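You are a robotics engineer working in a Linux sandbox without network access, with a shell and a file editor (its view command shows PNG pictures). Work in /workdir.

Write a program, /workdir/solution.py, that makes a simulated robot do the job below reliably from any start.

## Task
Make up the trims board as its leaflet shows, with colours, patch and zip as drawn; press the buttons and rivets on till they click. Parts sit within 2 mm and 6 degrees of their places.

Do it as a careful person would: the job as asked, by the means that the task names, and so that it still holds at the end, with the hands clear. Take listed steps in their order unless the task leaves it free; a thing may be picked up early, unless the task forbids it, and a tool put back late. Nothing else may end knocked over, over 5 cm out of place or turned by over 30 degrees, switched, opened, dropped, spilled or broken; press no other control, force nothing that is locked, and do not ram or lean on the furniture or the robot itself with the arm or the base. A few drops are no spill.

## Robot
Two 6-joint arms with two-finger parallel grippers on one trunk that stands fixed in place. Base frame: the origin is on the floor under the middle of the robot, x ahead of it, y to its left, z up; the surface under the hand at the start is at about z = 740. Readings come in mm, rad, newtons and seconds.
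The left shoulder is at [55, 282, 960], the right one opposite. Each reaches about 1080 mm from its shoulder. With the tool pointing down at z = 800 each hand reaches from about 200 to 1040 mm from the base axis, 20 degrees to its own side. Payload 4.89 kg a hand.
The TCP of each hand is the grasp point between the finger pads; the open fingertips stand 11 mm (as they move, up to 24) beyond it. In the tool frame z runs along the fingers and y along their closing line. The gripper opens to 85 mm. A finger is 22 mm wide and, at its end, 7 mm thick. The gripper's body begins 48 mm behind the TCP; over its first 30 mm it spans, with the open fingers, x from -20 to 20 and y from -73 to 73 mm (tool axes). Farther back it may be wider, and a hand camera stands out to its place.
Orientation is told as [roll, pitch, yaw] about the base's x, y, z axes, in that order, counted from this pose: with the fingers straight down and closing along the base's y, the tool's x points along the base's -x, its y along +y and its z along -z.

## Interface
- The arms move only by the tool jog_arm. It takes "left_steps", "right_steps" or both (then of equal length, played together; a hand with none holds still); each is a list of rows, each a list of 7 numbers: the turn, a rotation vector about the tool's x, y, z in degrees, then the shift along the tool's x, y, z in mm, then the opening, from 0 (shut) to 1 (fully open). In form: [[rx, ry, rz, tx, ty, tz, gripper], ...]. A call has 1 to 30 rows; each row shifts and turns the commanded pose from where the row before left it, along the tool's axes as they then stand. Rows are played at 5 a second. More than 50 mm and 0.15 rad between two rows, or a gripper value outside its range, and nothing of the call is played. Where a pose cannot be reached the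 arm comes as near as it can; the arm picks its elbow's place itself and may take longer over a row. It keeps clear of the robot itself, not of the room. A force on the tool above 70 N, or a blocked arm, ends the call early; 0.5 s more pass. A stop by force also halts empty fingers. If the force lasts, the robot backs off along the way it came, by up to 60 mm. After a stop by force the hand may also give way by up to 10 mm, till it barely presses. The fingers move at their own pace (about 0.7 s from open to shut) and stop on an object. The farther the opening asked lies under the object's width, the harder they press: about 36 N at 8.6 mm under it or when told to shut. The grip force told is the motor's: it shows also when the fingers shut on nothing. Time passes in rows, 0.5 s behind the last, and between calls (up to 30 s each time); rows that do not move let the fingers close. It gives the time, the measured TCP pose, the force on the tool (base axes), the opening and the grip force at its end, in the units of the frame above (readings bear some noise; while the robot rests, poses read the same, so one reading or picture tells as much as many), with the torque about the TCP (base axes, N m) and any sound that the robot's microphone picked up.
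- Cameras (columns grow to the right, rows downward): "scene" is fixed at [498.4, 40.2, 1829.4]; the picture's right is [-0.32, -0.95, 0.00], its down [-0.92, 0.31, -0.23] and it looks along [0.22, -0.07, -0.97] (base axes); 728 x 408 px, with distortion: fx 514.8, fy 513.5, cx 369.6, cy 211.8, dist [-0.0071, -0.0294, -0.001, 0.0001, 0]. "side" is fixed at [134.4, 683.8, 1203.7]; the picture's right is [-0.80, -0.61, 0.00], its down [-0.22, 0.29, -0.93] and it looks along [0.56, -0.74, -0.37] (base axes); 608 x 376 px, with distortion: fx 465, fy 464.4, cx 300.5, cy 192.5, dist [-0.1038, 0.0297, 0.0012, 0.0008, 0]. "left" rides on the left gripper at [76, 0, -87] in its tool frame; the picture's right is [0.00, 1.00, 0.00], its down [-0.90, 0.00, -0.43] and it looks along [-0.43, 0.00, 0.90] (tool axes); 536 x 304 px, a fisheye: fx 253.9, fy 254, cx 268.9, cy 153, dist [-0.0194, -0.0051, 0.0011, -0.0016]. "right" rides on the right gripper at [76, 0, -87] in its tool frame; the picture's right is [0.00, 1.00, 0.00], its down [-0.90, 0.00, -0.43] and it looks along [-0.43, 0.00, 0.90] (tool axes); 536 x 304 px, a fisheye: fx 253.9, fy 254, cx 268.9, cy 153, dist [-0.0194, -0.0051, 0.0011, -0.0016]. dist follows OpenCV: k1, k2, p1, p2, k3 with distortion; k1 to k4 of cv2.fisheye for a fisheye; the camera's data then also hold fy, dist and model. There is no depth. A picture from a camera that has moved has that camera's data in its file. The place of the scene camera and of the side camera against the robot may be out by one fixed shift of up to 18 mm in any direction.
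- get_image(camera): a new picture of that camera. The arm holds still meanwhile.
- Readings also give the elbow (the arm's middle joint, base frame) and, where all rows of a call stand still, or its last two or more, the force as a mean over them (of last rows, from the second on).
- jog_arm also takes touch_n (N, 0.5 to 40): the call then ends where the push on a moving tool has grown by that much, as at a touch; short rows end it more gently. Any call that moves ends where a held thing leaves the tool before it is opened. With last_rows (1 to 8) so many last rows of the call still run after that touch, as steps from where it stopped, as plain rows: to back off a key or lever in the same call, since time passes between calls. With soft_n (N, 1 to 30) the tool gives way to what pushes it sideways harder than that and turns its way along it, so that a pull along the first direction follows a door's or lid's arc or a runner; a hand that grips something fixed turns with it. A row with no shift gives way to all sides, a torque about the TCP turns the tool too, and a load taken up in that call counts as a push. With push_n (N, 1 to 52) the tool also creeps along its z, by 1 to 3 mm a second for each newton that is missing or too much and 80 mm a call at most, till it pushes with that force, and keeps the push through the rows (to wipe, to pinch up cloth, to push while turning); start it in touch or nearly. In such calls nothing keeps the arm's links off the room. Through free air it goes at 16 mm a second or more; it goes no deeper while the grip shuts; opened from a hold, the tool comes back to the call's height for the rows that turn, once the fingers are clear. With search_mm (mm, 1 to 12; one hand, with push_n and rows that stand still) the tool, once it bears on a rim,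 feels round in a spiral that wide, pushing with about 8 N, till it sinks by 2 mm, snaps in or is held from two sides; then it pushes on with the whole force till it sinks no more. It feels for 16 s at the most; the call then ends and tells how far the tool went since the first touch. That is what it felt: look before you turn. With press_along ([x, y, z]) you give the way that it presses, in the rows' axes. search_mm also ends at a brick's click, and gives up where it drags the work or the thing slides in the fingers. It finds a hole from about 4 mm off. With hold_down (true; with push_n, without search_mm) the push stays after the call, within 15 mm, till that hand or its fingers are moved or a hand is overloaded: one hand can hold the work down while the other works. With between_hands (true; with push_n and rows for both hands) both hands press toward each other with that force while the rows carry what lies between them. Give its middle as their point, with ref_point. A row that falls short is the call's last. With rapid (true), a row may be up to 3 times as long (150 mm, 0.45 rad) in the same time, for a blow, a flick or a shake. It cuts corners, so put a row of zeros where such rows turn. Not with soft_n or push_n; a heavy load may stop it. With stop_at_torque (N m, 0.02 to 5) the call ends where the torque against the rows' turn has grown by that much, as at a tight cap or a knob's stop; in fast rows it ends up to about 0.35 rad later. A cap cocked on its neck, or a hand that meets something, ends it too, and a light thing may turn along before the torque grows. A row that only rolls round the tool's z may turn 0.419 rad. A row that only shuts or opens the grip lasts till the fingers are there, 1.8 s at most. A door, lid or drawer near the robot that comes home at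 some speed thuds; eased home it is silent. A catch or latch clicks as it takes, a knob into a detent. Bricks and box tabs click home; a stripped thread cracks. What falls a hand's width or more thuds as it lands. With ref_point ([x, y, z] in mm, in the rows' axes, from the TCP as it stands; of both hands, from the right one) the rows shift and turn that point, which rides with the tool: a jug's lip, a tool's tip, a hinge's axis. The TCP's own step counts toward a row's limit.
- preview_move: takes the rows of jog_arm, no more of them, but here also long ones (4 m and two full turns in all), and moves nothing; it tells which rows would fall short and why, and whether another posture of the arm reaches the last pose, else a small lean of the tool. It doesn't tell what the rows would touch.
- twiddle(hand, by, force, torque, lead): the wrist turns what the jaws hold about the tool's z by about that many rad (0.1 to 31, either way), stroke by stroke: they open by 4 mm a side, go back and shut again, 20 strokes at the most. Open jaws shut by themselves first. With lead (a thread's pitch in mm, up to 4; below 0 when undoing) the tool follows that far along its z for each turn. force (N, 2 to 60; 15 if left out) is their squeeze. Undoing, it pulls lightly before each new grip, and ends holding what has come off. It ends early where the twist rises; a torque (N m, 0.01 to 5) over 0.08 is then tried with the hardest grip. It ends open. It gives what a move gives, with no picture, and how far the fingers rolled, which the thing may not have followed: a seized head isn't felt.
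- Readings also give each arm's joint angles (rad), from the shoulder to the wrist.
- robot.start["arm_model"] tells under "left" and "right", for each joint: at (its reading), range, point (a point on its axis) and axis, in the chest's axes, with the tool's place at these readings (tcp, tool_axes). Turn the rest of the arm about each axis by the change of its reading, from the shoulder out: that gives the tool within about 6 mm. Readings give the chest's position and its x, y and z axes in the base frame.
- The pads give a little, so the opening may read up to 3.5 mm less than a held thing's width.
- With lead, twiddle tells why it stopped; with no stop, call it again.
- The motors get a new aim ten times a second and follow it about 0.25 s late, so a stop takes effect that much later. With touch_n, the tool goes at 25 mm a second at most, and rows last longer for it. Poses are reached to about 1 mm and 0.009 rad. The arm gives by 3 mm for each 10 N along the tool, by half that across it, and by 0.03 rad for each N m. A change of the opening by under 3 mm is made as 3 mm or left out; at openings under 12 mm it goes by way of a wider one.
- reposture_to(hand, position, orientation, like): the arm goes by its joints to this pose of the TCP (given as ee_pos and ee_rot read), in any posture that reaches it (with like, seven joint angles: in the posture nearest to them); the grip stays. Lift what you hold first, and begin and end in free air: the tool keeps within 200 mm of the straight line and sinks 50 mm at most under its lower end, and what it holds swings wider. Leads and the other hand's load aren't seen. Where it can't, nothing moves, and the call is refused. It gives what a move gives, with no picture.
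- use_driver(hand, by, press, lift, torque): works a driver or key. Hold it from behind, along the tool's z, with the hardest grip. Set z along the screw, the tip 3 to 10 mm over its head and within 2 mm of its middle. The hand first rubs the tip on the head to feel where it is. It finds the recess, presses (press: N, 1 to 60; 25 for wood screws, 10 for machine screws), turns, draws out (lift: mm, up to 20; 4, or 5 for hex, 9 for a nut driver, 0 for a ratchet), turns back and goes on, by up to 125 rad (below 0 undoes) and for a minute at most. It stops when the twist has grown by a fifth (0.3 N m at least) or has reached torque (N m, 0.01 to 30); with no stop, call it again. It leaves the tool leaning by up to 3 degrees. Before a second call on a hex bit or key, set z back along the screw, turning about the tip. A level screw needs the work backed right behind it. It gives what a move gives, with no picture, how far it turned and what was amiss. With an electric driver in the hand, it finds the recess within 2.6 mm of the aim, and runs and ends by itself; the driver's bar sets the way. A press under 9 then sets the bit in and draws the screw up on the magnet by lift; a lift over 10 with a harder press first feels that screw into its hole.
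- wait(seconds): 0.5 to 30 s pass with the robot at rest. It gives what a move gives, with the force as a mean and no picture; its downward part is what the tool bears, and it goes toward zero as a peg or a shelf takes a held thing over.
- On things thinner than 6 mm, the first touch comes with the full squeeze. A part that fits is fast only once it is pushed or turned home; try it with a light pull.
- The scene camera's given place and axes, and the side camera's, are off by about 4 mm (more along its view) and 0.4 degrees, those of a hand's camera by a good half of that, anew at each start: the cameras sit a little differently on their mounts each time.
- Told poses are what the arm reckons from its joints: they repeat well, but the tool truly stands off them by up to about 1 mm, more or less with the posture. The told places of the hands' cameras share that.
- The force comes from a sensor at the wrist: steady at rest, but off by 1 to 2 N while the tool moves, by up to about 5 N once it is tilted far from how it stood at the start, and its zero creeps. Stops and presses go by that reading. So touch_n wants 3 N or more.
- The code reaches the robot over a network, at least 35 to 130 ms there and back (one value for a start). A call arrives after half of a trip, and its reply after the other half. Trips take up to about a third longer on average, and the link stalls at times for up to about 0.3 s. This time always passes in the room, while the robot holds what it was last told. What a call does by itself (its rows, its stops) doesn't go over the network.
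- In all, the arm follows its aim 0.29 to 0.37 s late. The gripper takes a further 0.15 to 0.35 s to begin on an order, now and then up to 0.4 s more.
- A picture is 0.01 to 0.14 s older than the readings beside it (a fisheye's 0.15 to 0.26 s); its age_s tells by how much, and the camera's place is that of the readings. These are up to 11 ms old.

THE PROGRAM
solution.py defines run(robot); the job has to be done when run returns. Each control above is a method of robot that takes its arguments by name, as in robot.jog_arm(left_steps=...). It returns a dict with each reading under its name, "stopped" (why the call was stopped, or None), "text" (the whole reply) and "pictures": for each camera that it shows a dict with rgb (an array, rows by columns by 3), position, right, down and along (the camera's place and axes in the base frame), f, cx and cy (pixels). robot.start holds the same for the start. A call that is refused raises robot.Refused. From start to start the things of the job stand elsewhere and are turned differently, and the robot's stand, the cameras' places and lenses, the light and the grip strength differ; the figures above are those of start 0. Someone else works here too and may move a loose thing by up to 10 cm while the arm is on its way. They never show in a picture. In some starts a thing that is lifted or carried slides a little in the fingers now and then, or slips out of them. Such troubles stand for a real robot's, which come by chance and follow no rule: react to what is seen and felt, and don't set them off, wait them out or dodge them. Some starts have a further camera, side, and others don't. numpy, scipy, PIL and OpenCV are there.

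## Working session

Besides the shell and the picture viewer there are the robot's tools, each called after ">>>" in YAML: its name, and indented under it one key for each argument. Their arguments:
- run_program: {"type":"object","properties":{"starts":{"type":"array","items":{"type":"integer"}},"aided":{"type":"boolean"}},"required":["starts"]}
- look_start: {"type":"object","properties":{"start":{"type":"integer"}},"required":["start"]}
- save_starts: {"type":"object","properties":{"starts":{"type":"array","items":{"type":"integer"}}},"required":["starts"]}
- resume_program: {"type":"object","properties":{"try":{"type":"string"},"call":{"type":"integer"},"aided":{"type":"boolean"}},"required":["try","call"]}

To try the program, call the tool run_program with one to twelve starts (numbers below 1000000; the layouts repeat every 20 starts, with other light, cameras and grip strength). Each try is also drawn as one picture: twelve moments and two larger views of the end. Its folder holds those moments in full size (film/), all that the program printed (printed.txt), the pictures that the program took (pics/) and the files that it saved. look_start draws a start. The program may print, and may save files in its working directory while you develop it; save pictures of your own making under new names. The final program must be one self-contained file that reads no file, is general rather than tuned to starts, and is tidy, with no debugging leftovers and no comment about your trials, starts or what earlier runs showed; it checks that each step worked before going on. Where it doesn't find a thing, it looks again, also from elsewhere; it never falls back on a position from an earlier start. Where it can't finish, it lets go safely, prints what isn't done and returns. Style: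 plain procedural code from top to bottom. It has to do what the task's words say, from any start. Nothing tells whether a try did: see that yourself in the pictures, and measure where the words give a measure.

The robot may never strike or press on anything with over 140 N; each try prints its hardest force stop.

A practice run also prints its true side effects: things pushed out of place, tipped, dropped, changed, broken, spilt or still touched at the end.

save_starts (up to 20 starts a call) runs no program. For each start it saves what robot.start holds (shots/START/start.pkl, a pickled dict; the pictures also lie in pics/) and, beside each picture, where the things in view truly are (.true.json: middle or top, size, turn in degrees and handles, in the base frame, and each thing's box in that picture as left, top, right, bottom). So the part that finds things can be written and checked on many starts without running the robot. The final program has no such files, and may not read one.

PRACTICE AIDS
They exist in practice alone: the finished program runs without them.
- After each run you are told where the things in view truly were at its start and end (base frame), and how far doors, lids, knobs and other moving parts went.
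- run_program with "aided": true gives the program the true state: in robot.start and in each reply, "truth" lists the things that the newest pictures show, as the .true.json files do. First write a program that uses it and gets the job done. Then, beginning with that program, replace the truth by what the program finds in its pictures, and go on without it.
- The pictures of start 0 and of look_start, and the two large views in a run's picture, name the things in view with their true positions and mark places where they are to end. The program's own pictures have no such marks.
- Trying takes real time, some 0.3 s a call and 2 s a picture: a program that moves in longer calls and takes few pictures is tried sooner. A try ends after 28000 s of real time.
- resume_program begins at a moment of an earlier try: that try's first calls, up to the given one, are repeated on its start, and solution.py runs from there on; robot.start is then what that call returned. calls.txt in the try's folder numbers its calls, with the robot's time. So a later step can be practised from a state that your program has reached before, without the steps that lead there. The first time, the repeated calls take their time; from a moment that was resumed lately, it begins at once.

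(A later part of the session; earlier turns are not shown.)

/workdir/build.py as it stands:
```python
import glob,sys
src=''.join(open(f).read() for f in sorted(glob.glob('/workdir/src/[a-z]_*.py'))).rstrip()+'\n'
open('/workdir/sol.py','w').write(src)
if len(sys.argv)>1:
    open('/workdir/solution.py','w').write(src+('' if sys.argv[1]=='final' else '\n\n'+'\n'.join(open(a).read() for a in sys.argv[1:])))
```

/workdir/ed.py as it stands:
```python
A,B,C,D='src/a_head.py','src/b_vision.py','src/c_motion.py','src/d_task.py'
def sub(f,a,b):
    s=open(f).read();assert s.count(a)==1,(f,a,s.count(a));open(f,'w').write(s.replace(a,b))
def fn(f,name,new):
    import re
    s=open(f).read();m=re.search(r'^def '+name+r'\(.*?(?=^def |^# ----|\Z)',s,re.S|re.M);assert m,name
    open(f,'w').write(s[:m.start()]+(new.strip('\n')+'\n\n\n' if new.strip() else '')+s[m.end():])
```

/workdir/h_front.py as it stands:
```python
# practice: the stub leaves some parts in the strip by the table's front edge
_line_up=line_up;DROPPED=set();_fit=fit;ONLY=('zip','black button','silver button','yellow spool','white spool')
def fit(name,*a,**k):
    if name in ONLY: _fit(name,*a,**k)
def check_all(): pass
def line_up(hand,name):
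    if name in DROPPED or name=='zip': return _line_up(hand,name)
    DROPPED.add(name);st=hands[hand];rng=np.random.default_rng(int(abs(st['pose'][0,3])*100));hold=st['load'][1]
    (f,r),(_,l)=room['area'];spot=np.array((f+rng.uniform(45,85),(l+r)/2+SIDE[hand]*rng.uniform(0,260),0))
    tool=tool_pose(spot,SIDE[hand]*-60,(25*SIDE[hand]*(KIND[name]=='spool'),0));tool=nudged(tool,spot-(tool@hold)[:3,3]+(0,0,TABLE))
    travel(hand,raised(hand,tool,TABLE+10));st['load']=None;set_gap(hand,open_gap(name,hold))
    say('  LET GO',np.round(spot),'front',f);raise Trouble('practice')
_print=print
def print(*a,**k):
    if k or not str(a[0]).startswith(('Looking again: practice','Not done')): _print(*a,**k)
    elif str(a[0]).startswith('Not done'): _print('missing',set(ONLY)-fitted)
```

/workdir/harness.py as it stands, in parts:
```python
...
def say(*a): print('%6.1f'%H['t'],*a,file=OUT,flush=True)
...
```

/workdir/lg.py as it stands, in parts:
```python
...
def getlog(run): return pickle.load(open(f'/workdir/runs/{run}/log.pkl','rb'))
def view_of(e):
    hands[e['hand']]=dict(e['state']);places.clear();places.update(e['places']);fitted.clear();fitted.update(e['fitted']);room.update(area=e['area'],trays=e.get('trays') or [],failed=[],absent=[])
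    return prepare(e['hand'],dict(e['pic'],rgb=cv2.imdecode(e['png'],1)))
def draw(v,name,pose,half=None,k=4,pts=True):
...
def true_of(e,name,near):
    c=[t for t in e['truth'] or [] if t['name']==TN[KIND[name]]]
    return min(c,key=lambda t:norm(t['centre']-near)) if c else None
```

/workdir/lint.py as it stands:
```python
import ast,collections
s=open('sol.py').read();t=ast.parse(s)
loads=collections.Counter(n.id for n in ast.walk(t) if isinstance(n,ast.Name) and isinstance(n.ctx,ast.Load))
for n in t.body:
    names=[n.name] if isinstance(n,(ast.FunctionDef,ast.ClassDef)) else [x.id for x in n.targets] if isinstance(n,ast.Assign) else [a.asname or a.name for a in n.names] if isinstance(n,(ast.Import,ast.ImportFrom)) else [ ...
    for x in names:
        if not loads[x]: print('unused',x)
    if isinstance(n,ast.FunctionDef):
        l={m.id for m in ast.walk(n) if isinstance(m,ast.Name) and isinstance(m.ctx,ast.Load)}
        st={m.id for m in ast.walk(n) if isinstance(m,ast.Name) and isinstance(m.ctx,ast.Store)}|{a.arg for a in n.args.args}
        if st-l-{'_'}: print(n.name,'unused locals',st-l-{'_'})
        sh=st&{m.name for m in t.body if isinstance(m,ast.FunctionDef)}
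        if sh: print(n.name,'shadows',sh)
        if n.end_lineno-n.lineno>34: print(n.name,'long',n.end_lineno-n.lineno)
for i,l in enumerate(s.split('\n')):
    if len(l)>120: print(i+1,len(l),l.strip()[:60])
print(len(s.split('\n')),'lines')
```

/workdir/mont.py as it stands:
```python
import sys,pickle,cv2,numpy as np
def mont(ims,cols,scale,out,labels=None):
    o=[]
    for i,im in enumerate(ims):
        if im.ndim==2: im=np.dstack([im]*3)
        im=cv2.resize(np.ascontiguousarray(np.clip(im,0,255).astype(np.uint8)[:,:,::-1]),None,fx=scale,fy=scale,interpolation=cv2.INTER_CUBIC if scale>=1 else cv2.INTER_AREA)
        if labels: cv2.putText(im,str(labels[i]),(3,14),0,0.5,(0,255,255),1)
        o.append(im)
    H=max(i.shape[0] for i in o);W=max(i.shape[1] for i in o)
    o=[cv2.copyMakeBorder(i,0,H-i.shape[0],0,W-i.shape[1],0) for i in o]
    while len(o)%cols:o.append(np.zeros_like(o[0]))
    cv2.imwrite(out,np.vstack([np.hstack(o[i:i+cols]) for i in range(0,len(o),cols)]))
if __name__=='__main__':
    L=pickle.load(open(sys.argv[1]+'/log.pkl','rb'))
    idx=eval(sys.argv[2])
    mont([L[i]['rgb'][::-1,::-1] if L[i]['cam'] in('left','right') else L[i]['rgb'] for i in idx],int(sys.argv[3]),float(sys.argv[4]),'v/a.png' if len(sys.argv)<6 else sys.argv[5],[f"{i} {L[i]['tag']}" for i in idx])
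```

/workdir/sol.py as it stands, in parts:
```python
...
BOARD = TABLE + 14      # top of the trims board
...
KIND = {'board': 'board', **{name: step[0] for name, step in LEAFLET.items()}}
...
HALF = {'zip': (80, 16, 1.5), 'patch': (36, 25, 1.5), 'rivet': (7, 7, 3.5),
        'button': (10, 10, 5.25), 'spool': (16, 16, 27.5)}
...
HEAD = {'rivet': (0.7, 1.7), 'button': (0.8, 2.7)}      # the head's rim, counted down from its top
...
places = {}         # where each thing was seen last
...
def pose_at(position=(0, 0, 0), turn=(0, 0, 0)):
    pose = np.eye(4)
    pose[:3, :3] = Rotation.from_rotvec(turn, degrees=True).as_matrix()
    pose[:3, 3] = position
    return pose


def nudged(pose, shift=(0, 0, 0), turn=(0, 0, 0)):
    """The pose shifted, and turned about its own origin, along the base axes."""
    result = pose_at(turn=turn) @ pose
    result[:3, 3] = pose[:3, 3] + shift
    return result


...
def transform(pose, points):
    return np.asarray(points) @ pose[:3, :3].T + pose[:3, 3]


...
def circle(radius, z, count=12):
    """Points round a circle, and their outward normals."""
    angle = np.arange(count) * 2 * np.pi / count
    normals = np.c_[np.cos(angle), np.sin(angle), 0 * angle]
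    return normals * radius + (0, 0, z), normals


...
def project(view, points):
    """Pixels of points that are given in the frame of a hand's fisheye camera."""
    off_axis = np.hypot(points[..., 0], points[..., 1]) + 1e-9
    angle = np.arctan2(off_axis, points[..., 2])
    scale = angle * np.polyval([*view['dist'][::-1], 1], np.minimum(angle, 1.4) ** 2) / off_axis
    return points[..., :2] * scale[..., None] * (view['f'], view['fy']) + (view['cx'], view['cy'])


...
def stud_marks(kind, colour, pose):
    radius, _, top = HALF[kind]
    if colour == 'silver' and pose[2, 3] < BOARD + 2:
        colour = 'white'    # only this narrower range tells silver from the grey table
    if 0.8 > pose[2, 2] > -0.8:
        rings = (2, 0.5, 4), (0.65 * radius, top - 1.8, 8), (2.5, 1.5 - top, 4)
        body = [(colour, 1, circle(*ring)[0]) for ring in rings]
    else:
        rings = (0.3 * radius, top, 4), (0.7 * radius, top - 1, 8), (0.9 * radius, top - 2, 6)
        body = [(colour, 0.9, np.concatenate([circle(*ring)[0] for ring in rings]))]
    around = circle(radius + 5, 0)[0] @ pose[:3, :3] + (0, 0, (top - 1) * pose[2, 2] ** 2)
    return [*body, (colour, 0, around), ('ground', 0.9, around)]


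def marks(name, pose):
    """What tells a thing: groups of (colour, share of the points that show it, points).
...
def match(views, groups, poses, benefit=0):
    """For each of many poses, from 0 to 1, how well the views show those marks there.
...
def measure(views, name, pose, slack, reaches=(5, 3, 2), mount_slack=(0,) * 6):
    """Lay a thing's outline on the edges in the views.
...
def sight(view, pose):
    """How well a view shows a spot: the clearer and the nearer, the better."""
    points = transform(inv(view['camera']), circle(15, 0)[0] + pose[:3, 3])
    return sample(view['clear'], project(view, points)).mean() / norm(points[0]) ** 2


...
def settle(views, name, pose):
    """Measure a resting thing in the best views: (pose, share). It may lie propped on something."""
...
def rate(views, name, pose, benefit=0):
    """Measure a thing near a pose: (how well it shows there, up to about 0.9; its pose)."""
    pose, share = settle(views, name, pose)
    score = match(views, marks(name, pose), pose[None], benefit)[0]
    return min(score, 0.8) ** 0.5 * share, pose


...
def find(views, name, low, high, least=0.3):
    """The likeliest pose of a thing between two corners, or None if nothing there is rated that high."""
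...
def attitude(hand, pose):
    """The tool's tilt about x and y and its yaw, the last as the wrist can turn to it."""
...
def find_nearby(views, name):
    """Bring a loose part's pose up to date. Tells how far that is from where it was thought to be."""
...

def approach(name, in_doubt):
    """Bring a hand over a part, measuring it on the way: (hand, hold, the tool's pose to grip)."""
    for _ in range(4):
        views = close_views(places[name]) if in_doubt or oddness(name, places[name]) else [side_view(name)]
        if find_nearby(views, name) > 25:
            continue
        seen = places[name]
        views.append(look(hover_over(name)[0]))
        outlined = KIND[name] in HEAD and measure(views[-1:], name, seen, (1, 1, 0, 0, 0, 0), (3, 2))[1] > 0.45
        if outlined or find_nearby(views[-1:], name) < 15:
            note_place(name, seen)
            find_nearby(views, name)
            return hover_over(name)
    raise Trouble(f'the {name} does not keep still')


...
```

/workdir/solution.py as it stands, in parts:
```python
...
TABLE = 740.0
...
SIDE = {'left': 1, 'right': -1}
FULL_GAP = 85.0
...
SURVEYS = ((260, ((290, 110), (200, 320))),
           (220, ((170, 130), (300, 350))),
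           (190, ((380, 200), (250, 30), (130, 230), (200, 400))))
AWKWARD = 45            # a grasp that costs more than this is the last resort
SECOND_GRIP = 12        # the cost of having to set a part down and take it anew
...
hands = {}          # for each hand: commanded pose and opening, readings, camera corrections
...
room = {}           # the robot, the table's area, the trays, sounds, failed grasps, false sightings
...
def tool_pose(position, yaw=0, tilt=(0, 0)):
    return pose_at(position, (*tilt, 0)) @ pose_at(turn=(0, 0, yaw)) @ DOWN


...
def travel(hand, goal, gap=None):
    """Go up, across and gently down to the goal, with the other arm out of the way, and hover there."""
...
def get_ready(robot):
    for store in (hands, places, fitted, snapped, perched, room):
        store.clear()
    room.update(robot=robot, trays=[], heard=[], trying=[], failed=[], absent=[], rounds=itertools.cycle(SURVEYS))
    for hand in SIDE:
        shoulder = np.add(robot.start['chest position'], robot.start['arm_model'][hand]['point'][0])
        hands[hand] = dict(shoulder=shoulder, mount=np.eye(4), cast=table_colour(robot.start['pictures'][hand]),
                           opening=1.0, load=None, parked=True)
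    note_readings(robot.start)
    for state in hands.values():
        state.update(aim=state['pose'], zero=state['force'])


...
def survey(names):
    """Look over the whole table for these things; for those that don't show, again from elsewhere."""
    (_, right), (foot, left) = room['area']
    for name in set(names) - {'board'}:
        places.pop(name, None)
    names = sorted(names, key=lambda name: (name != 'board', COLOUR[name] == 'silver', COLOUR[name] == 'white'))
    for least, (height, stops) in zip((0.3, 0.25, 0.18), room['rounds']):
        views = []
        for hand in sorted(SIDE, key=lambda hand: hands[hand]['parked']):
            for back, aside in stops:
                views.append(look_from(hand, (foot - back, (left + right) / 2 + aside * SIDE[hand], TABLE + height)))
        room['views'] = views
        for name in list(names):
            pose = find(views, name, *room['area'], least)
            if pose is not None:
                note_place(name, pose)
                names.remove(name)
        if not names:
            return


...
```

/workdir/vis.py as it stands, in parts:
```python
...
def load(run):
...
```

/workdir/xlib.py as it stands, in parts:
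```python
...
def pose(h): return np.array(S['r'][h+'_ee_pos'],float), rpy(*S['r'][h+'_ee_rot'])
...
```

View /workdir/v/black559.png

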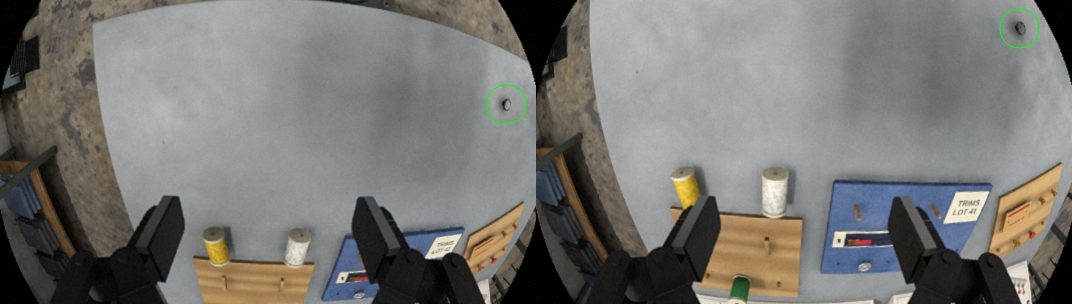

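```bash
cd /workdir && cat > e62.py <<'E'
from ed import *
sub(A,"(220, ((170, 130), (300, 350))),","(220, ((170, 130), (300, 350), (470, 140))),")
sub(A,"AWKWARD = 45 ","SHIFTS = (0, 60, -60)   # each time that the rounds begin anew, they lie so far to one side\nAWKWARD = 45 ")
sub(D,"    room.update(robot=robot, trays=[], heard=[], trying=[], failed=[], absent=[], rounds=itertools.cycle(SURVEYS))\n",
"    room.update(robot=robot, trays=[], heard=[], trying=[], failed=[], absent=[],\n                rounds=itertools.cycle(itertools.product(SHIFTS, SURVEYS)))\n")
sub(D,"""    for least, (height, stops) in zip((0.3, 0.25, 0.18), room['rounds']):
        views = []
""","""    for least, (shift, (height, stops)) in zip((0.3, 0.25, 0.18), room['rounds']):
        views, middle = [], (left + right) / 2 + shift
""")
sub(D,"(foot - back, (left + right) / 2 + aside * SIDE[hand], TABLE + height)","(foot - back, middle + aside * SIDE[hand], TABLE + height)")
E
python3 e62.py && python3 build.py && python3 lint.py
cat > h_allstops.py <<'E'
ONLY=('zip','black button','silver button')
def check_all():
    (_, right), (foot, left) = room['area']
    for hand in SIDE:
        for shift,(height,stops) in itertools.product(SHIFTS[1:],SURVEYS):
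            for back,aside in stops:
                p=(foot-back,(left+right)/2+shift+aside*SIDE[hand],TABLE+height)
                try:
                    travel(hand,tool_pose(p),FULL_GAP)
                    if norm(hands[hand]['pose'][:3,3]-p)>4: say('SHORT',hand,p,hands[hand]['pose'][:3,3])
                except Trouble: say('SHORT',hand,p)
E
python3 build.py harness.py h_front.py h_allstops.py && python3 -m py_compile solution.py && echo ok; rm -f runs/039_*/log.pkl runs/040_*/log.pkl
```

```text
measure long 35
unused run
1623 lines
ok
```

>>> run_program:
  starts: [559,573,561]
  aided: true

```text
start 559: the program ran to its end; ended at 560 s after 267 calls; force stops 0; side effects: none; picture: runs/042_start559/film.png
truly, at the start (base frame, mm): trims board middle [670.0, -35.0, 761.0], turned 87.0 degrees; sample spool middle [586.0, -351.0, 755.0], turned -86.0 degrees; sample spool middle [585.0, -232.0, 755.0], turned -95.0 degrees; sample spool middle [781.0, -305.0, 775.0], turned -93.0 degrees; waist patch middle [661.0, 205.0, 758.0], turned -71.0 degrees; zip card middle [686.0, -301.0, 761.0], turned -93.0 degrees; tack button middle [743.0, 259.0, 761.0], turned -71.0 degrees; tack button middle [711.0, 354.0, 761.0], turned -71.0 degrees; tack button middle [759.0, 212.0, 761.0], turned -71.0 degrees; tack button middle [727.0, 307.0, 761.0], turned -71.0 degrees; patch rivet middle [621.0, 324.0, 759.0], turned -71.0 degrees; patch rivet middle [636.0, 281.0, 759.0], turned -71.0 degrees; button board middle [683.0, 266.0, 749.0], turned -71.0 degrees; tension bar leaflet middle [954.0, 195.0, 873.0], turned -90.0 degrees; spool board middle [731.0, -303.0, 750.0], turned -93.0 degrees
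truly, at the end (base frame, mm): trims board middle [670.0, -35.0, 761.0], turned 87.0 degrees; sample spool middle [586.0, -351.0, 755.0], turned -86.0 degrees; sample spool middle [585.0, -232.0, 755.0], turned -95.0 degrees; sample spool middle [781.0, -305.0, 775.0], turned -93.0 degrees; waist patch middle [661.0, 205.0, 758.0], turned -71.0 degrees; zip card middle [670.0, -75.0, 758.0], turned 86.0 degrees; tack button middle [743.0, 259.0, 761.0], turned -72.0 degrees; tack button middle [724.0, -101.0, 759.0], turned -178.0 degrees; tack button middle [727.0, -59.0, 759.0], turned 155.0 degrees; tack button middle [727.0, 306.0, 761.0], turned -72.0 degrees; patch rivet middle [622.0, 324.0, 759.0], turned -72.0 degrees; patch rivet middle [636.0, 281.0, 759.0], turned -72.0 degrees; button board middle [683.0, 265.0, 749.0], turned -72.0 degrees; spool board middle [731.0, -303.0, 750.0], turned -93.0 degrees
missing set()

start 573: the program ran to its end; ended at 645 s after 307 calls; force stops 0; side effects: none; picture: runs/042_start573/film.png
truly, at the start (base frame, mm): trims board middle [562.0, 74.0, 761.0], turned -23.0 degrees; sample spool middle [701.0, -313.0, 775.0], turned 164.0 degrees; sample spool middle [623.0, -111.0, 755.0], turned 3.0 degrees; sample spool middle [569.0, -129.0, 767.0], turned -25.0 degrees; waist patch middle [615.0, 300.0, 758.0], turned -84.0 degrees; zip card middle [568.0, -254.0, 761.0], turned -88.0 degrees; tack button middle [707.0, 335.0, 761.0], turned -84.0 degrees; tack button middle [696.0, 434.0, 761.0], turned -84.0 degrees; tack button middle [712.0, 285.0, 761.0], turned -84.0 degrees; tack button middle [702.0, 384.0, 761.0], turned -84.0 degrees; patch rivet middle [602.0, 424.0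, 759.0], turned -84.0 degrees; patch rivet middle [607.0, 379.0, 759.0], turned -84.0 degrees; button board middle [650.0, 354.0, 749.0], turned -84.0 degrees; spool board middle [613.0, -252.0, 750.0], turned -88.0 degrees; trims board leaflet middle [909.0, -150.0, 873.0], turned -91.0 degrees; tension bar leaflet middle [904.0, 295.0, 873.0], turned -90.0 degrees
truly, at the end (base frame, mm): trims board middle [562.0, 74.0, 761.0], turned -23.0 degrees; sample spool middle [701.0, -313.0, 775.0], turned 164.0 degrees; sample spool middle [623.0, -111.0, 755.0], turned 3.0 degrees; sample spool middle [569.0, -129.0, 767.0], turned -25.0 degrees; waist patch middle [615.0, 300.0, 758.0], turned -84.0 degrees; zip card middle [525.0, 88.0, 758.0], turned -23.0 degrees; tack button middle [707.0, 335.0, 761.0], turned -84.0 degrees; tack button middle [482.0, 46.0, 759.0], turned 78.0 degrees; tack button middle [520.0, 29.0, 759.0], turned 50.0 degrees; tack button middle [702.0, 384.0, 761.0], turned -84.0 degrees; patch rivet middle [602.0, 424.0, 759.0], turned -84.0 degrees; patch rivet middle [607.0, 379.0, 759.0], turned -84.0 degrees; button board middle [650.0, 354.0, 749.0], turned -84.0 degrees; spool board middle [613.0, -252.0, 750.0], turned -88.0 degrees
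missing set()

start 561: the program ran to its end; ended at 1761 s after 703 calls; force stops 0; side effects: none; picture: runs/042_start561/film.png
truly, at the start (base frame, mm): trims board middle [800.0, -133.0, 761.0], turned 152.0 degrees; sample spool middle [899.0, -493.0, 775.0], turned 139.0 degrees; sample spool middle [941.0, -368.0, 775.0], turned 141.0 degrees; sample spool middle [782.0, -450.0, 775.0], turned 46.0 degrees; waist patch middle [831.0, 107.0, 758.0], turned -91.0 degrees; zip card middle [832.0, -412.0, 761.0], turned -88.0 degrees; tack button middle [926.0, 130.0, 761.0], turned -91.0 degrees; tack button middle [928.0, 230.0, 761.0], turned -91.0 degrees; tack button middle [925.0, 80.0, 761.0], turned -91.0 degrees; tack button middle [927.0, 180.0, 761.0], turned -91.0 degrees; patch rivet middle [833.0, 232.0, 759.0], turned -91.0 degrees; patch rivet middle [832.0, 187.0, 759.0], turned -91.0 degrees; spool board middle [877.0, -411.0, 750.0], turned -88.0 degrees; trims board leaflet middle [1112.0, -355.0, 873.0], turned -91.0 degrees; button board middle [872.0, 156.0, 749.0], turned -91.0 degrees
truly, at the end (base frame, mm): trims board middle [800.0, -133.0, 761.0], turned 152.0 degrees; sample spool middle [899.0, -493.0, 775.0], turned 139.0 degrees; sample spool middle [941.0, -368.0, 775.0], turned 141.0 degrees; sample spool middle [782.0, -450.0, 775.0], turned 46.0 degrees; waist patch middle [831.0, 107.0, 758.0], turned -91.0 degrees; zip card middle [835.0, -150.0, 758.0], turned 152.0 degrees; tack button middle [926.0, 130.0, 761.0], turned -91.0 degrees; tack button middle [506.0, -73.0, 747.0], turned 160.0 degrees; tack button middle [925.0, 80.0, 761.0], turned -91.0 degrees; tack button middle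 [927.0, 180.0, 761.0], turned -91.0 degrees; patch rivet middle [833.0, 232.0, 759.0], turned -91.0 degrees; patch rivet middle [832.0, 187.0, 759.0], turned -91.0 degrees
Looking again: the silver button is not where it was.
Looking again: the silver button is not where it was.
Looking again: the silver button is not where it was.
Looking again: the silver button is not where it was.
Looking again: the silver button is not where it was.
Looking again: the silver button is not where it was.
Looking again: the silver button is not where it was.
Looking again: the silver button is not where it was.
Looking again: the silver button is not where it was.
Looking again: the silver button is nowhere to be seen.
Looking again: the silver button is not where it was.
Stopped: the silver button could not be put on.
missing {'silver button', 'black button'}
```

```bash
cd /workdir && cp final_034.py solution.py; for d in runs/042_*; do echo == $d; grep -E "LET GO|TROUBLE|Error|MISSING|SLID|SHORT|\[\'" $d/dev.txt | grep -v -E "RESULT|END" | sed 's/  */ /g; s/\. / /g; s/\.\]/]/g; s/np.float64//g' | cut -c1-150 | head -16; done
```

```text
== runs/042_start559
 146.2 LET GO [344 167 0] front 279.0
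 307.0 LET GO [341 -16 0] front 279.0
== runs/042_start561
 138.2 LET GO [501 -64 0] front 423.0
 212.9 TROUBLE find_nearby the silver button is not where it was pic 32
 368.2 TROUBLE find_nearby the silver button is not where it was pic 58
 523.5 TROUBLE find_nearby the silver button is not where it was pic 84
 687.4 TROUBLE find_nearby the silver button is not where it was pic 111
 842.9 TROUBLE find_nearby the silver button is not where it was pic 137
 999.2 TROUBLE find_nearby the silver button is not where it was pic 163
1152.2 TROUBLE find_nearby the silver button is not where it was pic 189
1305.2 TROUBLE find_nearby the silver button is not where it was pic 215
1459.2 TROUBLE find_nearby the silver button is not where it was pic 241
1579.5 survey pic 264 ['silver button MISSING']
1753.3 TROUBLE find_nearby the silver button is not where it was pic 290
1753.3 TROUBLE fit the silver button could not be put on pic 290
== runs/042_start573
 148.6 LET GO [292 113 0] front 229.0
 365.0 LET GO [288 100 0] front 229.0
```

```bash
cd /workdir && cat > t53.py <<'E'
from lg import *
L=getlog('042_start561');n='silver button'
pickle.dump([L[i-2:i+1] for i in (32,58,84,111,137,163,189,215,241,290)],open('silver561.pkl','wb'))
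V=[view_of(L[i]) for i in (30,31,32)];P=places[n];print(P[:3,3],P[:3,2],true_of(L[32],n,P[:3,3])['centre'],L[32]['state']['cast'])
Q,sh=settle(V,n,P);print('settled',Q[:3,3],Q[:3,2],sh,'rate',rate(V,n,P,.8)[0])
for v in V:
    x,y=project(v,transform(inv(v['camera']),Q[:3,3])).round().astype(int)
    print([float(match([v],[g],Q[None])[0].round(2)) for g in marks(n,Q)],'tones',v['tones'][y,x],'around',v['tones'][y+25,x],v['tones'][y,x+25],v['tones'][y,x-25])
cv2.imwrite('v/silver561.png',np.hstack([v['rgb'][:220,60:480,::-1] for v in V]))
E
python3 t53.py
```

```text
[ 546.85 -593.2   745.25] [0. 0. 1.] [506.0, -73.0, 747.0] [0.99 1.   1.01]
settled [ 548.66 -591.12  745.25] [0. 0. 1.] 0.09722222222222222 rate 0.02616850000278974
[0.01, 0.98, 1.0] tones [-0.02 -0.    0.1 ] around [0.01 0.01 0.21] [-0.02  0.01  0.22] [ 0.22 -0.31 -1.03]
[0.34, 0.34, 1.0] tones [-0.01  0.01  0.12] around [-0.02  0.01  0.06] [-0.02  0.    0.11] [ 0.06 -0.09 -0.34]
[0.01, 0.57, 1.0] tones [-0.03  0.    0.13] around [-0.01  0.01  0.14] [-0.02  0.01  0.11] [ 0.06 -0.12 -0.38]
```

View /workdir/v/silver561.png

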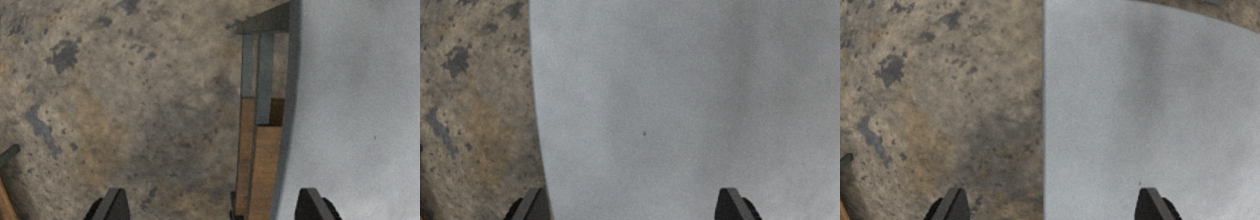

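```bash
cd /workdir && cat > t54.py <<'E'
from lg import *
L=getlog('042_start561');n='silver button'
print([tuple(L[i]['places'][n][:2,3].round().astype(int).tolist()) for i in (32,58,84,111,137,163,189,215,241,290)])
ims=[];P0=pose_at((506,-73,746.9),(0,-49,0))
idx=[i for i in range(21,215) if 'survey' in L[i]['stack']]
V={i:v for i in idx if sight(v:=view_of(L[i]),P0)>380**-2}
best=max((nudged(P0,turn=(0,0,y)) for y in range(0,360,15)),key=lambda P:measure(list(V.values())[:4],n,P,(1,1,0,0,0,4),(3,2))[1])
for i,v in V.items():
    px=project(v,transform(inv(v['camera']),best[:3,3]));x,y=px.round().astype(int)
    print(i,'d %.0f'%sight(v,best)**-.5,[float(match([v],[g],best[None])[0].round(2)) for g in marks(n,best)],'sh %.2f'%measure([v],n,best,(3,3,0,0,0,8),(3,2))[1],v['tones'][y-2:y+3,x-2:x+3].mean((0,1)),v['tones'][y+20,x])
    ims.append(cv2.resize(cv2.getRectSubPix(v['rgb'],(41,41),tuple(px))[...,::-1],None,fx=3,fy=3,interpolation=cv2.INTER_CUBIC))
cv2.imwrite('v/silver561b.png',np.hstack(ims[:10]))
E
python3 t54.py
```

```text
[(547, -593), (912, -557), (993, -386), (506, -73), (942, -566), (981, -446), (548, -593), (933, -502), (807, -445), (912, -557)]
26 d 362 [0.98, 0.9, 0.91, 0.88, 1.0] sh 0.92 [ 0.03 -0.06 -0.02] [-0.02 -0.01 -0.02]
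29 d 317 [0.56, 0.35, 0.63, 0.97, 1.0] sh 0.85 [ 0.02 -0.03 -0.07] [0.   0.01 0.04]
37 d 351 [0.79, 0.92, 0.86, 0.87, 1.0] sh 0.81 [ 0.02 -0.05 -0.06] [ 0.01 -0.   -0.02]
41 d 342 [0.27, 0.46, 0.13, 0.96, 1.0] sh 0.79 [ 0.02 -0.03  0.11] [-0.01 -0.    0.04]
52 d 333 [0.85, 0.81, 0.69, 0.95, 1.0] sh 0.77 [ 0.02 -0.05 -0.09] [ 0.    0.   -0.02]
55 d 341 [0.47, 0.34, 0.38, 0.96, 1.0] sh 0.77 [ 0.02 -0.03  0.05] [-0.    0.01  0.04]
62 d 369 [1.0, 0.96, 0.82, 0.91, 1.0] sh 0.87 [ 0.03 -0.05  0.1 ] [0.   0.01 0.01]
63 d 348 [0.63, 0.71, 0.62, 0.91, 1.0] sh 0.65 [ 0.01 -0.04 -0.13] [-0.01  0.   -0.03]
67 d 380 [0.21, 0.43, 0.09, 0.95, 1.0] sh 0.74 [ 0.01 -0.01  0.06] [-0.01  0.    0.04]
68 d 325 [0.69, 0.42, 0.35, 0.95, 1.0] sh 0.83 [ 0.02 -0.03  0.03] [-0.   -0.    0.04]
81 d 306 [0.49, 0.41, 0.65, 0.96, 1.0] sh 0.68 [ 0.01 -0.03 -0.07] [-0.   -0.    0.03]
93 d 311 [0.69, 0.52, 0.44, 0.96, 1.0] sh 0.87 [ 0.02 -0.04  0.03] [-0.01 -0.    0.06]
104 d 361 [0.99, 0.92, 0.88, 0.91, 1.0] sh 0.85 [ 0.03 -0.05 -0.03] [ 0.   -0.01 -0.03]
107 d 318 [0.67, 0.47, 0.42, 0.96, 1.0] sh 0.83 [ 0.02 -0.03 -0.03] [-0.    0.    0.03]
116 d 352 [0.87, 0.82, 0.85, 0.89, 1.0] sh 0.67 [ 0.03 -0.04 -0.09] [-0.01 -0.   -0.04]
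120 d 342 [0.25, 0.39, 0.1, 0.96, 1.0] sh 0.77 [ 0.01 -0.02  0.07] [-0.    0.    0.05]
131 d 334 [0.59, 0.5, 0.4, 0.95, 1.0] sh 0.52 [ 0.02 -0.03 -0.13] [-0.01 -0.01  0.  ]
134 d 339 [0.47, 0.43, 0.2, 0.96, 1.0] sh 0.83 [ 0.02 -0.02  0.05] [-0.   -0.    0.05]
141 d 370 [0.98, 0.94, 0.93, 0.87, 1.0] sh 0.87 [ 0.03 -0.05  0.12] [-0.   -0.01  0.04]
142 d 348 [0.67, 0.69, 0.62, 0.91, 1.0] sh 0.54 [ 0.01 -0.05 -0.12] [-0.   -0.   -0.05]
146 d 379 [0.27, 0.46, 0.07, 0.93, 1.0] sh 0.61 [ 0.02 -0.03  0.06] [-0.    0.    0.04]
147 d 326 [0.7, 0.4, 0.22, 0.95, 1.0] sh 0.85 [ 0.02 -0.03  0.04] [-0.    0.    0.03]
160 d 306 [0.51, 0.59, 0.56, 0.96, 1.0] sh 0.62 [ 0.02 -0.03 -0.08] [-0.01 -0.    0.05]
172 d 310 [0.57, 0.45, 0.43, 0.96, 1.0] sh 0.79 [ 0.02 -0.03  0.04] [-0.    0.    0.05]
183 d 362 [0.94, 0.86, 0.81, 0.93, 1.0] sh 0.88 [ 0.03 -0.05 -0.  ] [-0.01 -0.01 -0.02]
186 d 318 [0.53, 0.39, 0.41, 0.96, 1.0] sh 0.83 [ 0.02 -0.03 -0.02] [-0.    0.    0.04]
194 d 352 [0.93, 0.87, 0.92, 0.86, 1.0] sh 0.67 [ 0.02 -0.05 -0.11] [-0.   -0.01 -0.02]
198 d 342 [0.37, 0.43, 0.13, 0.96, 1.0] sh 0.75 [ 0.01 -0.02  0.08] [-0.01 -0.01  0.05]
209 d 333 [0.58, 0.65, 0.56, 0.94, 1.0] sh 0.73 [ 0.01 -0.04 -0.06] [-0.  0. -0.]
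212 d 340 [0.5, 0.38, 0.38, 0.96, 1.0] sh 0.81 [ 0.02 -0.02  0.06] [-0.01  0.    0.05]
```

View /workdir/v/silver561b.png

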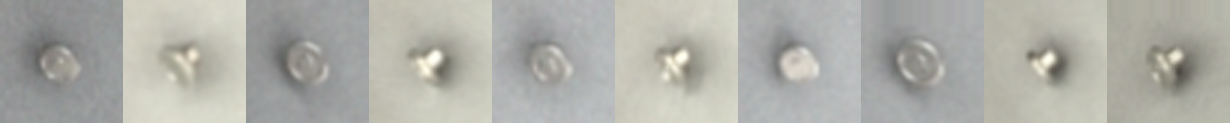

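```bash
cd /workdir && cat > mksilver.py <<'E'
from lg import *
n='silver button';cases=[]
for run in ('042_start561','042_start559','042_start573','041_start559','041_start557','041_start550'):
    L=getlog(run);own=[e for e in L if e['name']==n]
    others=[p[:3,3] for k,p in own[0]['places'].items() if KIND[k]=='button' and k!=n]
    key=lambda e:('survey',round((e['state']['pose'][2,3]-TABLE)/10)) if 'survey' in e['stack'] else ('close',tuple(e['places'][n][:2,3])) if e['stack'][-2:]==['approach','close_views'] else None
    c=None;k=0
    for g,es in itertools.groupby(own,key):
        es=list(es)
        for e in es:
            for t in e['truth'] or []:
                if t['name']=='tack button' and all(norm(t['centre']-o)>8 for o in others): c=t
        if g and k<22: cases.append((run,g[0],c,es));k+=1
pickle.dump(cases,open('silver.pkl','wb'));print(len(cases))
E
python3 mksilver.py; cat > t55.py <<'E'
from lg import *
n='silver button';SH=float(sys.argv[1])
_m=sol.stud_marks
def stud_marks(kind,colour,pose):
    g=_m(kind,colour,pose)
    return [(c,s*(SH if c=='white' else 1),p) for c,s,p in g]
sol.stud_marks=stud_marks
out={}
for run,kind,t,es in pickle.load(open('silver.pkl','rb')):
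    V=[view_of(e) for e in es];c=np.array(t['centre'])
    if kind=='survey':
        if max(sight(v,pose_at(c)) for v in V)<420**-2: continue
        places.pop(n,None);P=find(V,n,*room['area'],.25)
    else:
        if norm(places[n][:2,3]-c[:2])>30: continue
        try: find_nearby(V,n);P=places[n]
        except Trouble: P=None
    r='-' if P is None else 'X' if norm(P[:2,3]-c[:2])>8 else 'ok' if kind=='survey' else 'e%.1f/t%d:%d'%(norm(P[:3,3]-c),np.degrees(np.arccos(np.clip(P[2,2],-1,1))),t['tilt'])
    out.setdefault(run[1:3]+run[-3:],[]).append(r if kind=='survey' else f'[{r}]')
print('share',SH);[print(k,' '.join(v)) for k,v in out.items()]
E
(OMP_NUM_THREADS=1 timeout 560 python3 t55.py 1 > o0.txt 2>&1 &  sleep 3; OMP_NUM_THREADS=1 timeout 550 python3 t55.py 0.7 > o1.txt 2>&1; wait); cat o0.txt o1.txt
```

```text
50
```

```bash
cd /workdir && (OMP_NUM_THREADS=1 python3 t55.py 1 > o0.txt 2>&1 &  sleep 3; OMP_NUM_THREADS=1 python3 t55.py 0.7 > o1.txt 2>&1; wait); cat o0.txt o1.txt
```

```text
Still running in the background as job /tmp/bash_jobs.1000/a0314ca0b109 (pid 4573).
```

```bash
cd /workdir && cat o0.txt o1.txt
```

```text
share 1.0
42561 X X X - X - X [e0.5/t49:49] X X - ok
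42559 ok [e0.4/t0:0]
42573 - ok [e0.8/t0:0]
41559 - ok [e2.9/t0:49] ok [e0.8/t0:0] [e0.5/t0:0] ok [e0.7/t0:0] [e0.3/t0:0]
41557 ok [e3.7/t0:49] - [e0.2/t89:90] [e0.8/t0:0]
41550 ok [e0.4/t0:0]
share 0.7
42561 X ok X ok ok ok ok [e0.5/t49:49] ok X ok ok
42559 ok [e0.4/t0:0]
42573 - ok [e0.8/t0:0]
41559 ok ok [e2.9/t0:49] ok [e0.8/t0:0] [e0.6/t0:0] ok [e0.7/t0:0] [e0.3/t0:0]
41557 ok [e0.6/t49:49] - [e0.1/t89:90] [e0.8/t0:0]
41550 ok [e0.4/t0:0]
```

```bash
cd /workdir && cat > e63.py <<'E'
from ed import *
sub(B,"""    radius, _, top = HALF[kind]
    if colour == 'silver' and pose[2, 3] < BOARD + 2:
        colour = 'white'    # only this narrower range tells silver from the grey table
""","""    (radius, _, top), part = HALF[kind], 1
    if colour == 'silver' and pose[2, 3] < BOARD + 2:
        colour, part = 'white', 0.7     # only this narrower range, met in part, tells silver from the grey table
""")
sub(B,"body = [(colour, 1, circle(*ring)[0]) for ring in rings]","body = [(colour, part, circle(*ring)[0]) for ring in rings]")
sub(B,"body = [(colour, 0.9, np.concatenate(","body = [(colour, 0.9 * part, np.concatenate(")
E
python3 e63.py; cat > t56.py <<'E'
from lg import *
L=getlog('042_start561');n='silver button'
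print([L[i]['stack'][-1] for i in range(107,113)])
V=[view_of(L[i]) for i in range(108,112)];P=places[n];print(P[:3,3],P[:3,2],attitude(L[111]['hand'],L[111]['state']['pose']))
for v in V:
    x,y=project(v,transform(inv(v['camera']),P[:3,3])).round().astype(int)
    print('d %.0f'%max(sight(v,P),1e-9)**-.5,[float(match([v],[g],P[None])[0].round(2)) for g in marks(n,P)],'sh %.2f'%measure([v],n,P,(1,1,0,0,0,0),(3,2))[1])
cv2.imwrite('v/silver561c.png',np.hstack([cv2.resize(draw(v,n,P,k=5)[...,::-1],(240,240)) for v in V]))
for vs in (V[-1:],V):
    places[n]=P
    try: print(find_nearby(vs,n),places[n][:3,2])
    except Trouble as e: print(e)
E
python3 t56.py
```

```text
['survey', 'close_views', 'close_views', 'close_views', 'approach', 'close_views']
[506.22 -73.49 746.9 ] [ 0.49 -0.57  0.66] [ 21.15  18.11 -49.65]
d 215 [0.95, 0.96, 0.76, 0.92, 1.0] sh 0.75
d 214 [0.96, 0.55, 0.73, 0.98, 1.0] sh 0.57
d 222 [0.88, 0.63, 1.0, 0.96, 1.0] sh 0.49
d 160 [0.53, 0.7, 0.76, 0.92, 1.0] sh 0.46
the silver button is not where it was
0.4589747443991472 [ 0.54 -0.53  0.66]
```

View /workdir/v/silver561c.png

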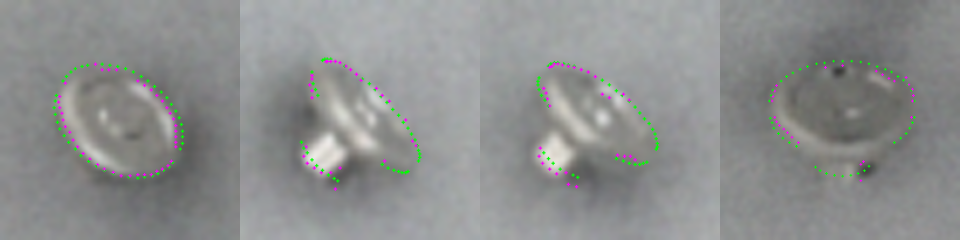

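```bash
cd /workdir && cat > e64.py <<'E'
from ed import *
sub(D,'''def approach(name, in_doubt):''','''def still_shows(view, name):
    """Whether a part's outline and colour, however faint, show where it was seen last."""
    pose = places[name]
    share = measure([view], name, pose, (1, 1, 0, 0, 0, 0), (3, 2))[1]
    return share + match([view], marks(name, pose), pose[None])[0] > 0.45


def approach(name, in_doubt):''')
sub(D,'''        outlined = KIND[name] in HEAD and measure(views[-1:], name, seen, (1, 1, 0, 0, 0, 0), (3, 2))[1] > 0.45
        if outlined or find_nearby(views[-1:], name) < 15:
''','''        if (KIND[name] in HEAD and still_shows(views[-1], name)) or find_nearby(views[-1:], name) < 15:
''')
E
python3 e64.py && python3 build.py && python3 lint.py && awk 'length>120' sol.py | wc -l
cat > h_quiet.py <<'E'
_print=print
def print(*a,**k):
    if k or not str(a[0]).startswith('Looking again: practice'): _print(*a,**k)
E
rm -f runs/041_*/log.pkl runs/042_*/log.pkl; cp -r src src_043
python3 build.py harness.py h_drop2.py h_all.py h_quiet.py && python3 -m py_compile solution.py && echo ok
```

```text
measure long 35
unused run
1629 lines
0
ok
```

>>> run_program:
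  starts: [601,607,608,614]
  aided: true

```text
start 601: the program ran to its end; ended at 1896 s after 960 calls; force stops 0; side effects: none; picture: runs/043_start601/film.png
truly, at the start (base frame, mm): trims board middle [800.0, -133.0, 761.0], turned 152.0 degrees; sample spool middle [899.0, -493.0, 775.0], turned 139.0 degrees; sample spool middle [941.0, -368.0, 775.0], turned 141.0 degrees; sample spool middle [782.0, -450.0, 775.0], turned 46.0 degrees; waist patch middle [831.0, 107.0, 758.0], turned -91.0 degrees; zip card middle [832.0, -412.0, 761.0], turned -88.0 degrees; tack button middle [926.0, 130.0, 761.0], turned -91.0 degrees; tack button middle [928.0, 230.0, 761.0], turned -91.0 degrees; tack button middle [925.0, 80.0, 761.0], turned -91.0 degrees; tack button middle [927.0, 180.0, 761.0], turned -91.0 degrees; patch rivet middle [833.0, 232.0, 759.0], turned -91.0 degrees; patch rivet middle [832.0, 187.0, 759.0], turned -91.0 degrees; button board middle [872.0, 156.0, 749.0], turned -91.0 degrees; spool board middle [877.0, -411.0, 750.0], turned -88.0 degrees
truly, at the end (base frame, mm): trims board middle [800.0, -133.0, 761.0], turned 152.0 degrees; sample spool middle [860.0, -229.0, 781.0], turned 89.0 degrees; sample spool middle [809.0, -202.0, 781.0], turned 20.0 degrees; sample spool middle [757.0, -175.0, 781.0], turned -170.0 degrees; waist patch middle [743.0, -52.0, 755.0], turned 152.0 degrees; zip card middle [836.0, -150.0, 758.0], turned 152.0 degrees; tack button middle [920.0, -131.0, 759.0], turned -40.0 degrees; tack button middle [883.0, -111.0, 759.0], turned -154.0 degrees; tack button middle [845.0, -92.0, 759.0], turned -156.0 degrees; tack button middle [808.0, -72.0, 759.0], turned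 -77.0 degrees; patch rivet middle [721.0, -40.0, 761.0], turned 6.0 degrees; patch rivet middle [767.0, -65.0, 761.0], turned 21.0 degrees
Looking again: the right hand lost its part.
Looking again: the right hand lost its part.
The trims board is made up.

start 607: the program ran to its end; ended at 2310 s after 1178 calls; force stops 0; side effects: none; picture: runs/043_start607/film.png
truly, at the start (base frame, mm): trims board middle [708.0, -64.0, 761.0], turned -13.0 degrees; sample spool middle [865.0, -492.0, 755.0], turned 4.0 degrees; sample spool middle [871.0, -369.0, 775.0], turned -176.0 degrees; sample spool middle [760.0, -218.0, 755.0], turned 166.0 degrees; waist patch middle [778.0, 138.0, 758.0], turned -94.0 degrees; zip card middle [785.0, -350.0, 761.0], turned -90.0 degrees; tack button middle [875.0, 156.0, 761.0], turned -94.0 degrees; tack button middle [882.0, 256.0, 761.0], turned -94.0 degrees; tack button middle [871.0, 106.0, 761.0], turned -94.0 degrees; tack button middle [878.0, 206.0, 761.0], turned -94.0 degrees; patch rivet middle [787.0, 262.0, 759.0], turned -94.0 degrees; patch rivet middle [784.0, 217.0, 759.0], turned -94.0 degrees; button board middle [821.0, 185.0, 749.0], turned -94.0 degrees
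truly, at the end (base frame, mm): trims board middle [708.0, -65.0, 761.0], turned -13.0 degrees; sample spool middle [626.0, 13.0, 781.0], turned 46.0 degrees; sample spool middle [682.0, 0.0, 781.0], turned 180.0 degrees; sample spool middle [739.0, -13.0, 781.0], turned 126.0 degrees; waist patch middle [784.0, -127.0, 755.0], turned -13.0 degrees; zip card middle [669.0, -58.0, 758.0], turned -13.0 degrees; tack button middle [593.0, -98.0, 759.0], turned 37.0 degrees; tack button middle [634.0, -107.0, 759.0], turned 99.0 degrees; tack button middle [675.0, -117.0, 759.0], turned 87.0 degrees; tack button middle [716.0, -126.0, 759.0], turned 169.0 degrees; patch rivet middle [809.0, -133.0, 761.0], turned 139.0 degrees; patch rivet middle [758.0, -122.0, 761.0], turned -137.0 degrees
Looking again: the right hand lost its part.
The trims board is made up.

start 608: the program ran to its end; ended at 1878 s after 973 calls; force stops 0; side effects: none; picture: runs/043_start608/film.png
truly, at the start (base frame, mm): trims board middle [721.0, -77.0, 761.0], turned 171.0 degrees; sample spool middle [861.0, -444.0, 775.0], turned 104.0 degrees; sample spool middle [918.0, -287.0, 767.0], turned 48.0 degrees; sample spool middle [809.0, -422.0, 775.0], turned 111.0 degrees; waist patch middle [793.0, 113.0, 758.0], turned -83.0 degrees; zip card middle [762.0, -438.0, 761.0], turned -83.0 degrees; tack button middle [885.0, 148.0, 761.0], turned -83.0 degrees; tack button middle [874.0, 248.0, 761.0], turned -83.0 degrees; tack button middle [891.0, 99.0, 761.0], turned -83.0 degrees; tack button middle [879.0, 198.0, 761.0], turned -83.0 degrees; patch rivet middle [779.0, 237.0, 759.0], turned -83.0 degrees; patch rivet middle [784.0, 192.0, 759.0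], turned -83.0 degrees; button board middle [827.0, 167.0, 749.0], turned -83.0 degrees; spool board middle [806.0, -432.0, 750.0], turned -83.0 degrees
truly, at the end (base frame, mm): trims board middle [721.0, -77.0, 761.0], turned 171.0 degrees; sample spool middle [810.0, -148.0, 781.0], turned 82.0 degrees; sample spool middle [752.0, -139.0, 781.0], turned -141.0 degrees; sample spool middle [694.0, -131.0, 781.0], turned 175.0 degrees; waist patch middle [642.0, -19.0, 755.0], turned 172.0 degrees; zip card middle [761.0, -81.0, 758.0], turned 172.0 degrees; tack button middle [834.0, -36.0, 759.0], turned 164.0 degrees; tack button middle [792.0, -29.0, 759.0], turned -69.0 degrees; tack button middle [751.0, -23.0, 759.0], turned -112.0 degrees; tack button middle [709.0, -17.0, 759.0], turned -118.0 degrees; patch rivet middle [616.0, -15.0, 761.0], turned -78.0 degrees; patch rivet middle [668.0, -23.0, 761.0], turned 48.0 degrees; spool board middle [806.0, -432.0, 750.0], turned -83.0 degrees
The trims board is made up.

start 614: the program ran to its end; ended at 2281 s after 1173 calls; force stops 0; side effects: none; picture: runs/043_start614/film.png
truly, at the start (base frame, mm): trims board middle [677.0, -30.0, 761.0], turned -178.0 degrees; sample spool middle [824.0, -338.0, 775.0], turned 175.0 degrees; sample spool middle [636.0, -165.0, 755.0], turned -178.0 degrees; sample spool middle [766.0, -450.0, 755.0], turned 9.0 degrees; waist patch middle [666.0, 207.0, 758.0], turned -98.0 degrees; zip card middle [685.0, -300.0, 761.0], turned -90.0 degrees; tack button middle [764.0, 218.0, 761.0], turned -98.0 degrees; tack button middle [778.0, 317.0, 761.0], turned -98.0 degrees; tack button middle [756.0, 168.0, 761.0], turned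 -98.0 degrees; tack button middle [771.0, 267.0, 761.0], turned -98.0 degrees; patch rivet middle [684.0, 331.0, 759.0], turned -98.0 degrees; patch rivet middle [678.0, 286.0, 759.0], turned -98.0 degrees; spool board middle [730.0, -300.0, 750.0], turned -90.0 degrees; button board middle [713.0, 251.0, 749.0], turned -98.0 degrees; trims board leaflet middle [954.0, -245.0, 873.0], turned -90.0 degrees
truly, at the end (base frame, mm): trims board middle [677.0, -31.0, 761.0], turned -178.0 degrees; sample spool middle [777.0, -84.0, 781.0], turned -177.0 degrees; sample spool middle [719.0, -86.0, 781.0], turned 119.0 degrees; sample spool middle [661.0, -88.0, 781.0], turned -161.0 degrees; waist patch middle [589.0, 11.0, 755.0], turned -178.0 degrees; zip card middle [717.0, -27.0, 758.0], turned -178.0 degrees; tack button middle [780.0, 31.0, 759.0], turned -82.0 degrees; tack button middle [738.0, 30.0, 759.0], turned -58.0 degrees; tack button middle [696.0, 28.0, 759.0], turned -104.0 degrees; tack button middle [654.0, 27.0, 759.0], turned 151.0 degrees; patch rivet middle [563.0, 10.0, 761.0], turned 42.0 degrees; patch rivet middle [615.0, 12.0, 761.0], turned 33.0 degrees; spool board middle [730.0, -300.0, 750.0], turned -90.0 degrees; button board middle [713.0, 248.0, 749.0], turned -98.0 degrees
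The trims board is made up.
```

```bash
cd /workdir && python3 build.py final; for d in runs/043_*; do echo == $d $(grep -c "LET GO" $d/dev.txt); grep -E "TROUBLE|Error|MISSING| off |SLID|RESULT|END" $d/dev.txt | sed 's/  */ /g' | cut -c1-130 | tail -12; done
```

```text
== runs/043_start601 10
 183.7 TROUBLE move the right hand lost its part pic 28
1504.2 TROUBLE move the right hand lost its part pic 198
1896.0 RESULT ok
1896.0 END cpu 323 pics 264 []
== runs/043_start607 11
 195.3 survey pic 38 ['green spool MISSING']
1276.3 survey pic 176 ['black button off 3']
1449.8 survey pic 199 ['red button off 6']
1923.9 survey pic 256 ['white spool off 4']
1966.0 TROUBLE move the right hand lost its part pic 260
2003.6 survey pic 269 ['white spool off 3']
2310.0 RESULT ok
2310.0 END cpu 351 pics 312 []
== runs/043_start608 11
1171.2 survey pic 158 ['black button off 45']
1877.4 RESULT ok
1877.4 END cpu 313 pics 264 []
== runs/043_start614 11
 571.1 survey pic 86 ['second rivet MISSING']
2280.4 RESULT ok
2280.4 END cpu 342 pics 313 []
```

```bash
cd /workdir && diff -r src src_043 && cmp solution.py sol.py && ! grep -n -i -E "harness|pickle|truth|open\(|practice" solution.py; cp solution.py final_044.py; wc -l solution.py; tail -3 solution.py; rm -f runs/043_*/log.pkl
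```

```text
1628 solution.py
            print(f'While drawing back: {trouble}.')
    missing = [name for name in LEAFLET if name not in fitted]
    print('Not done: ' + ', '.join(missing) if missing else 'The trims board is made up.')
```

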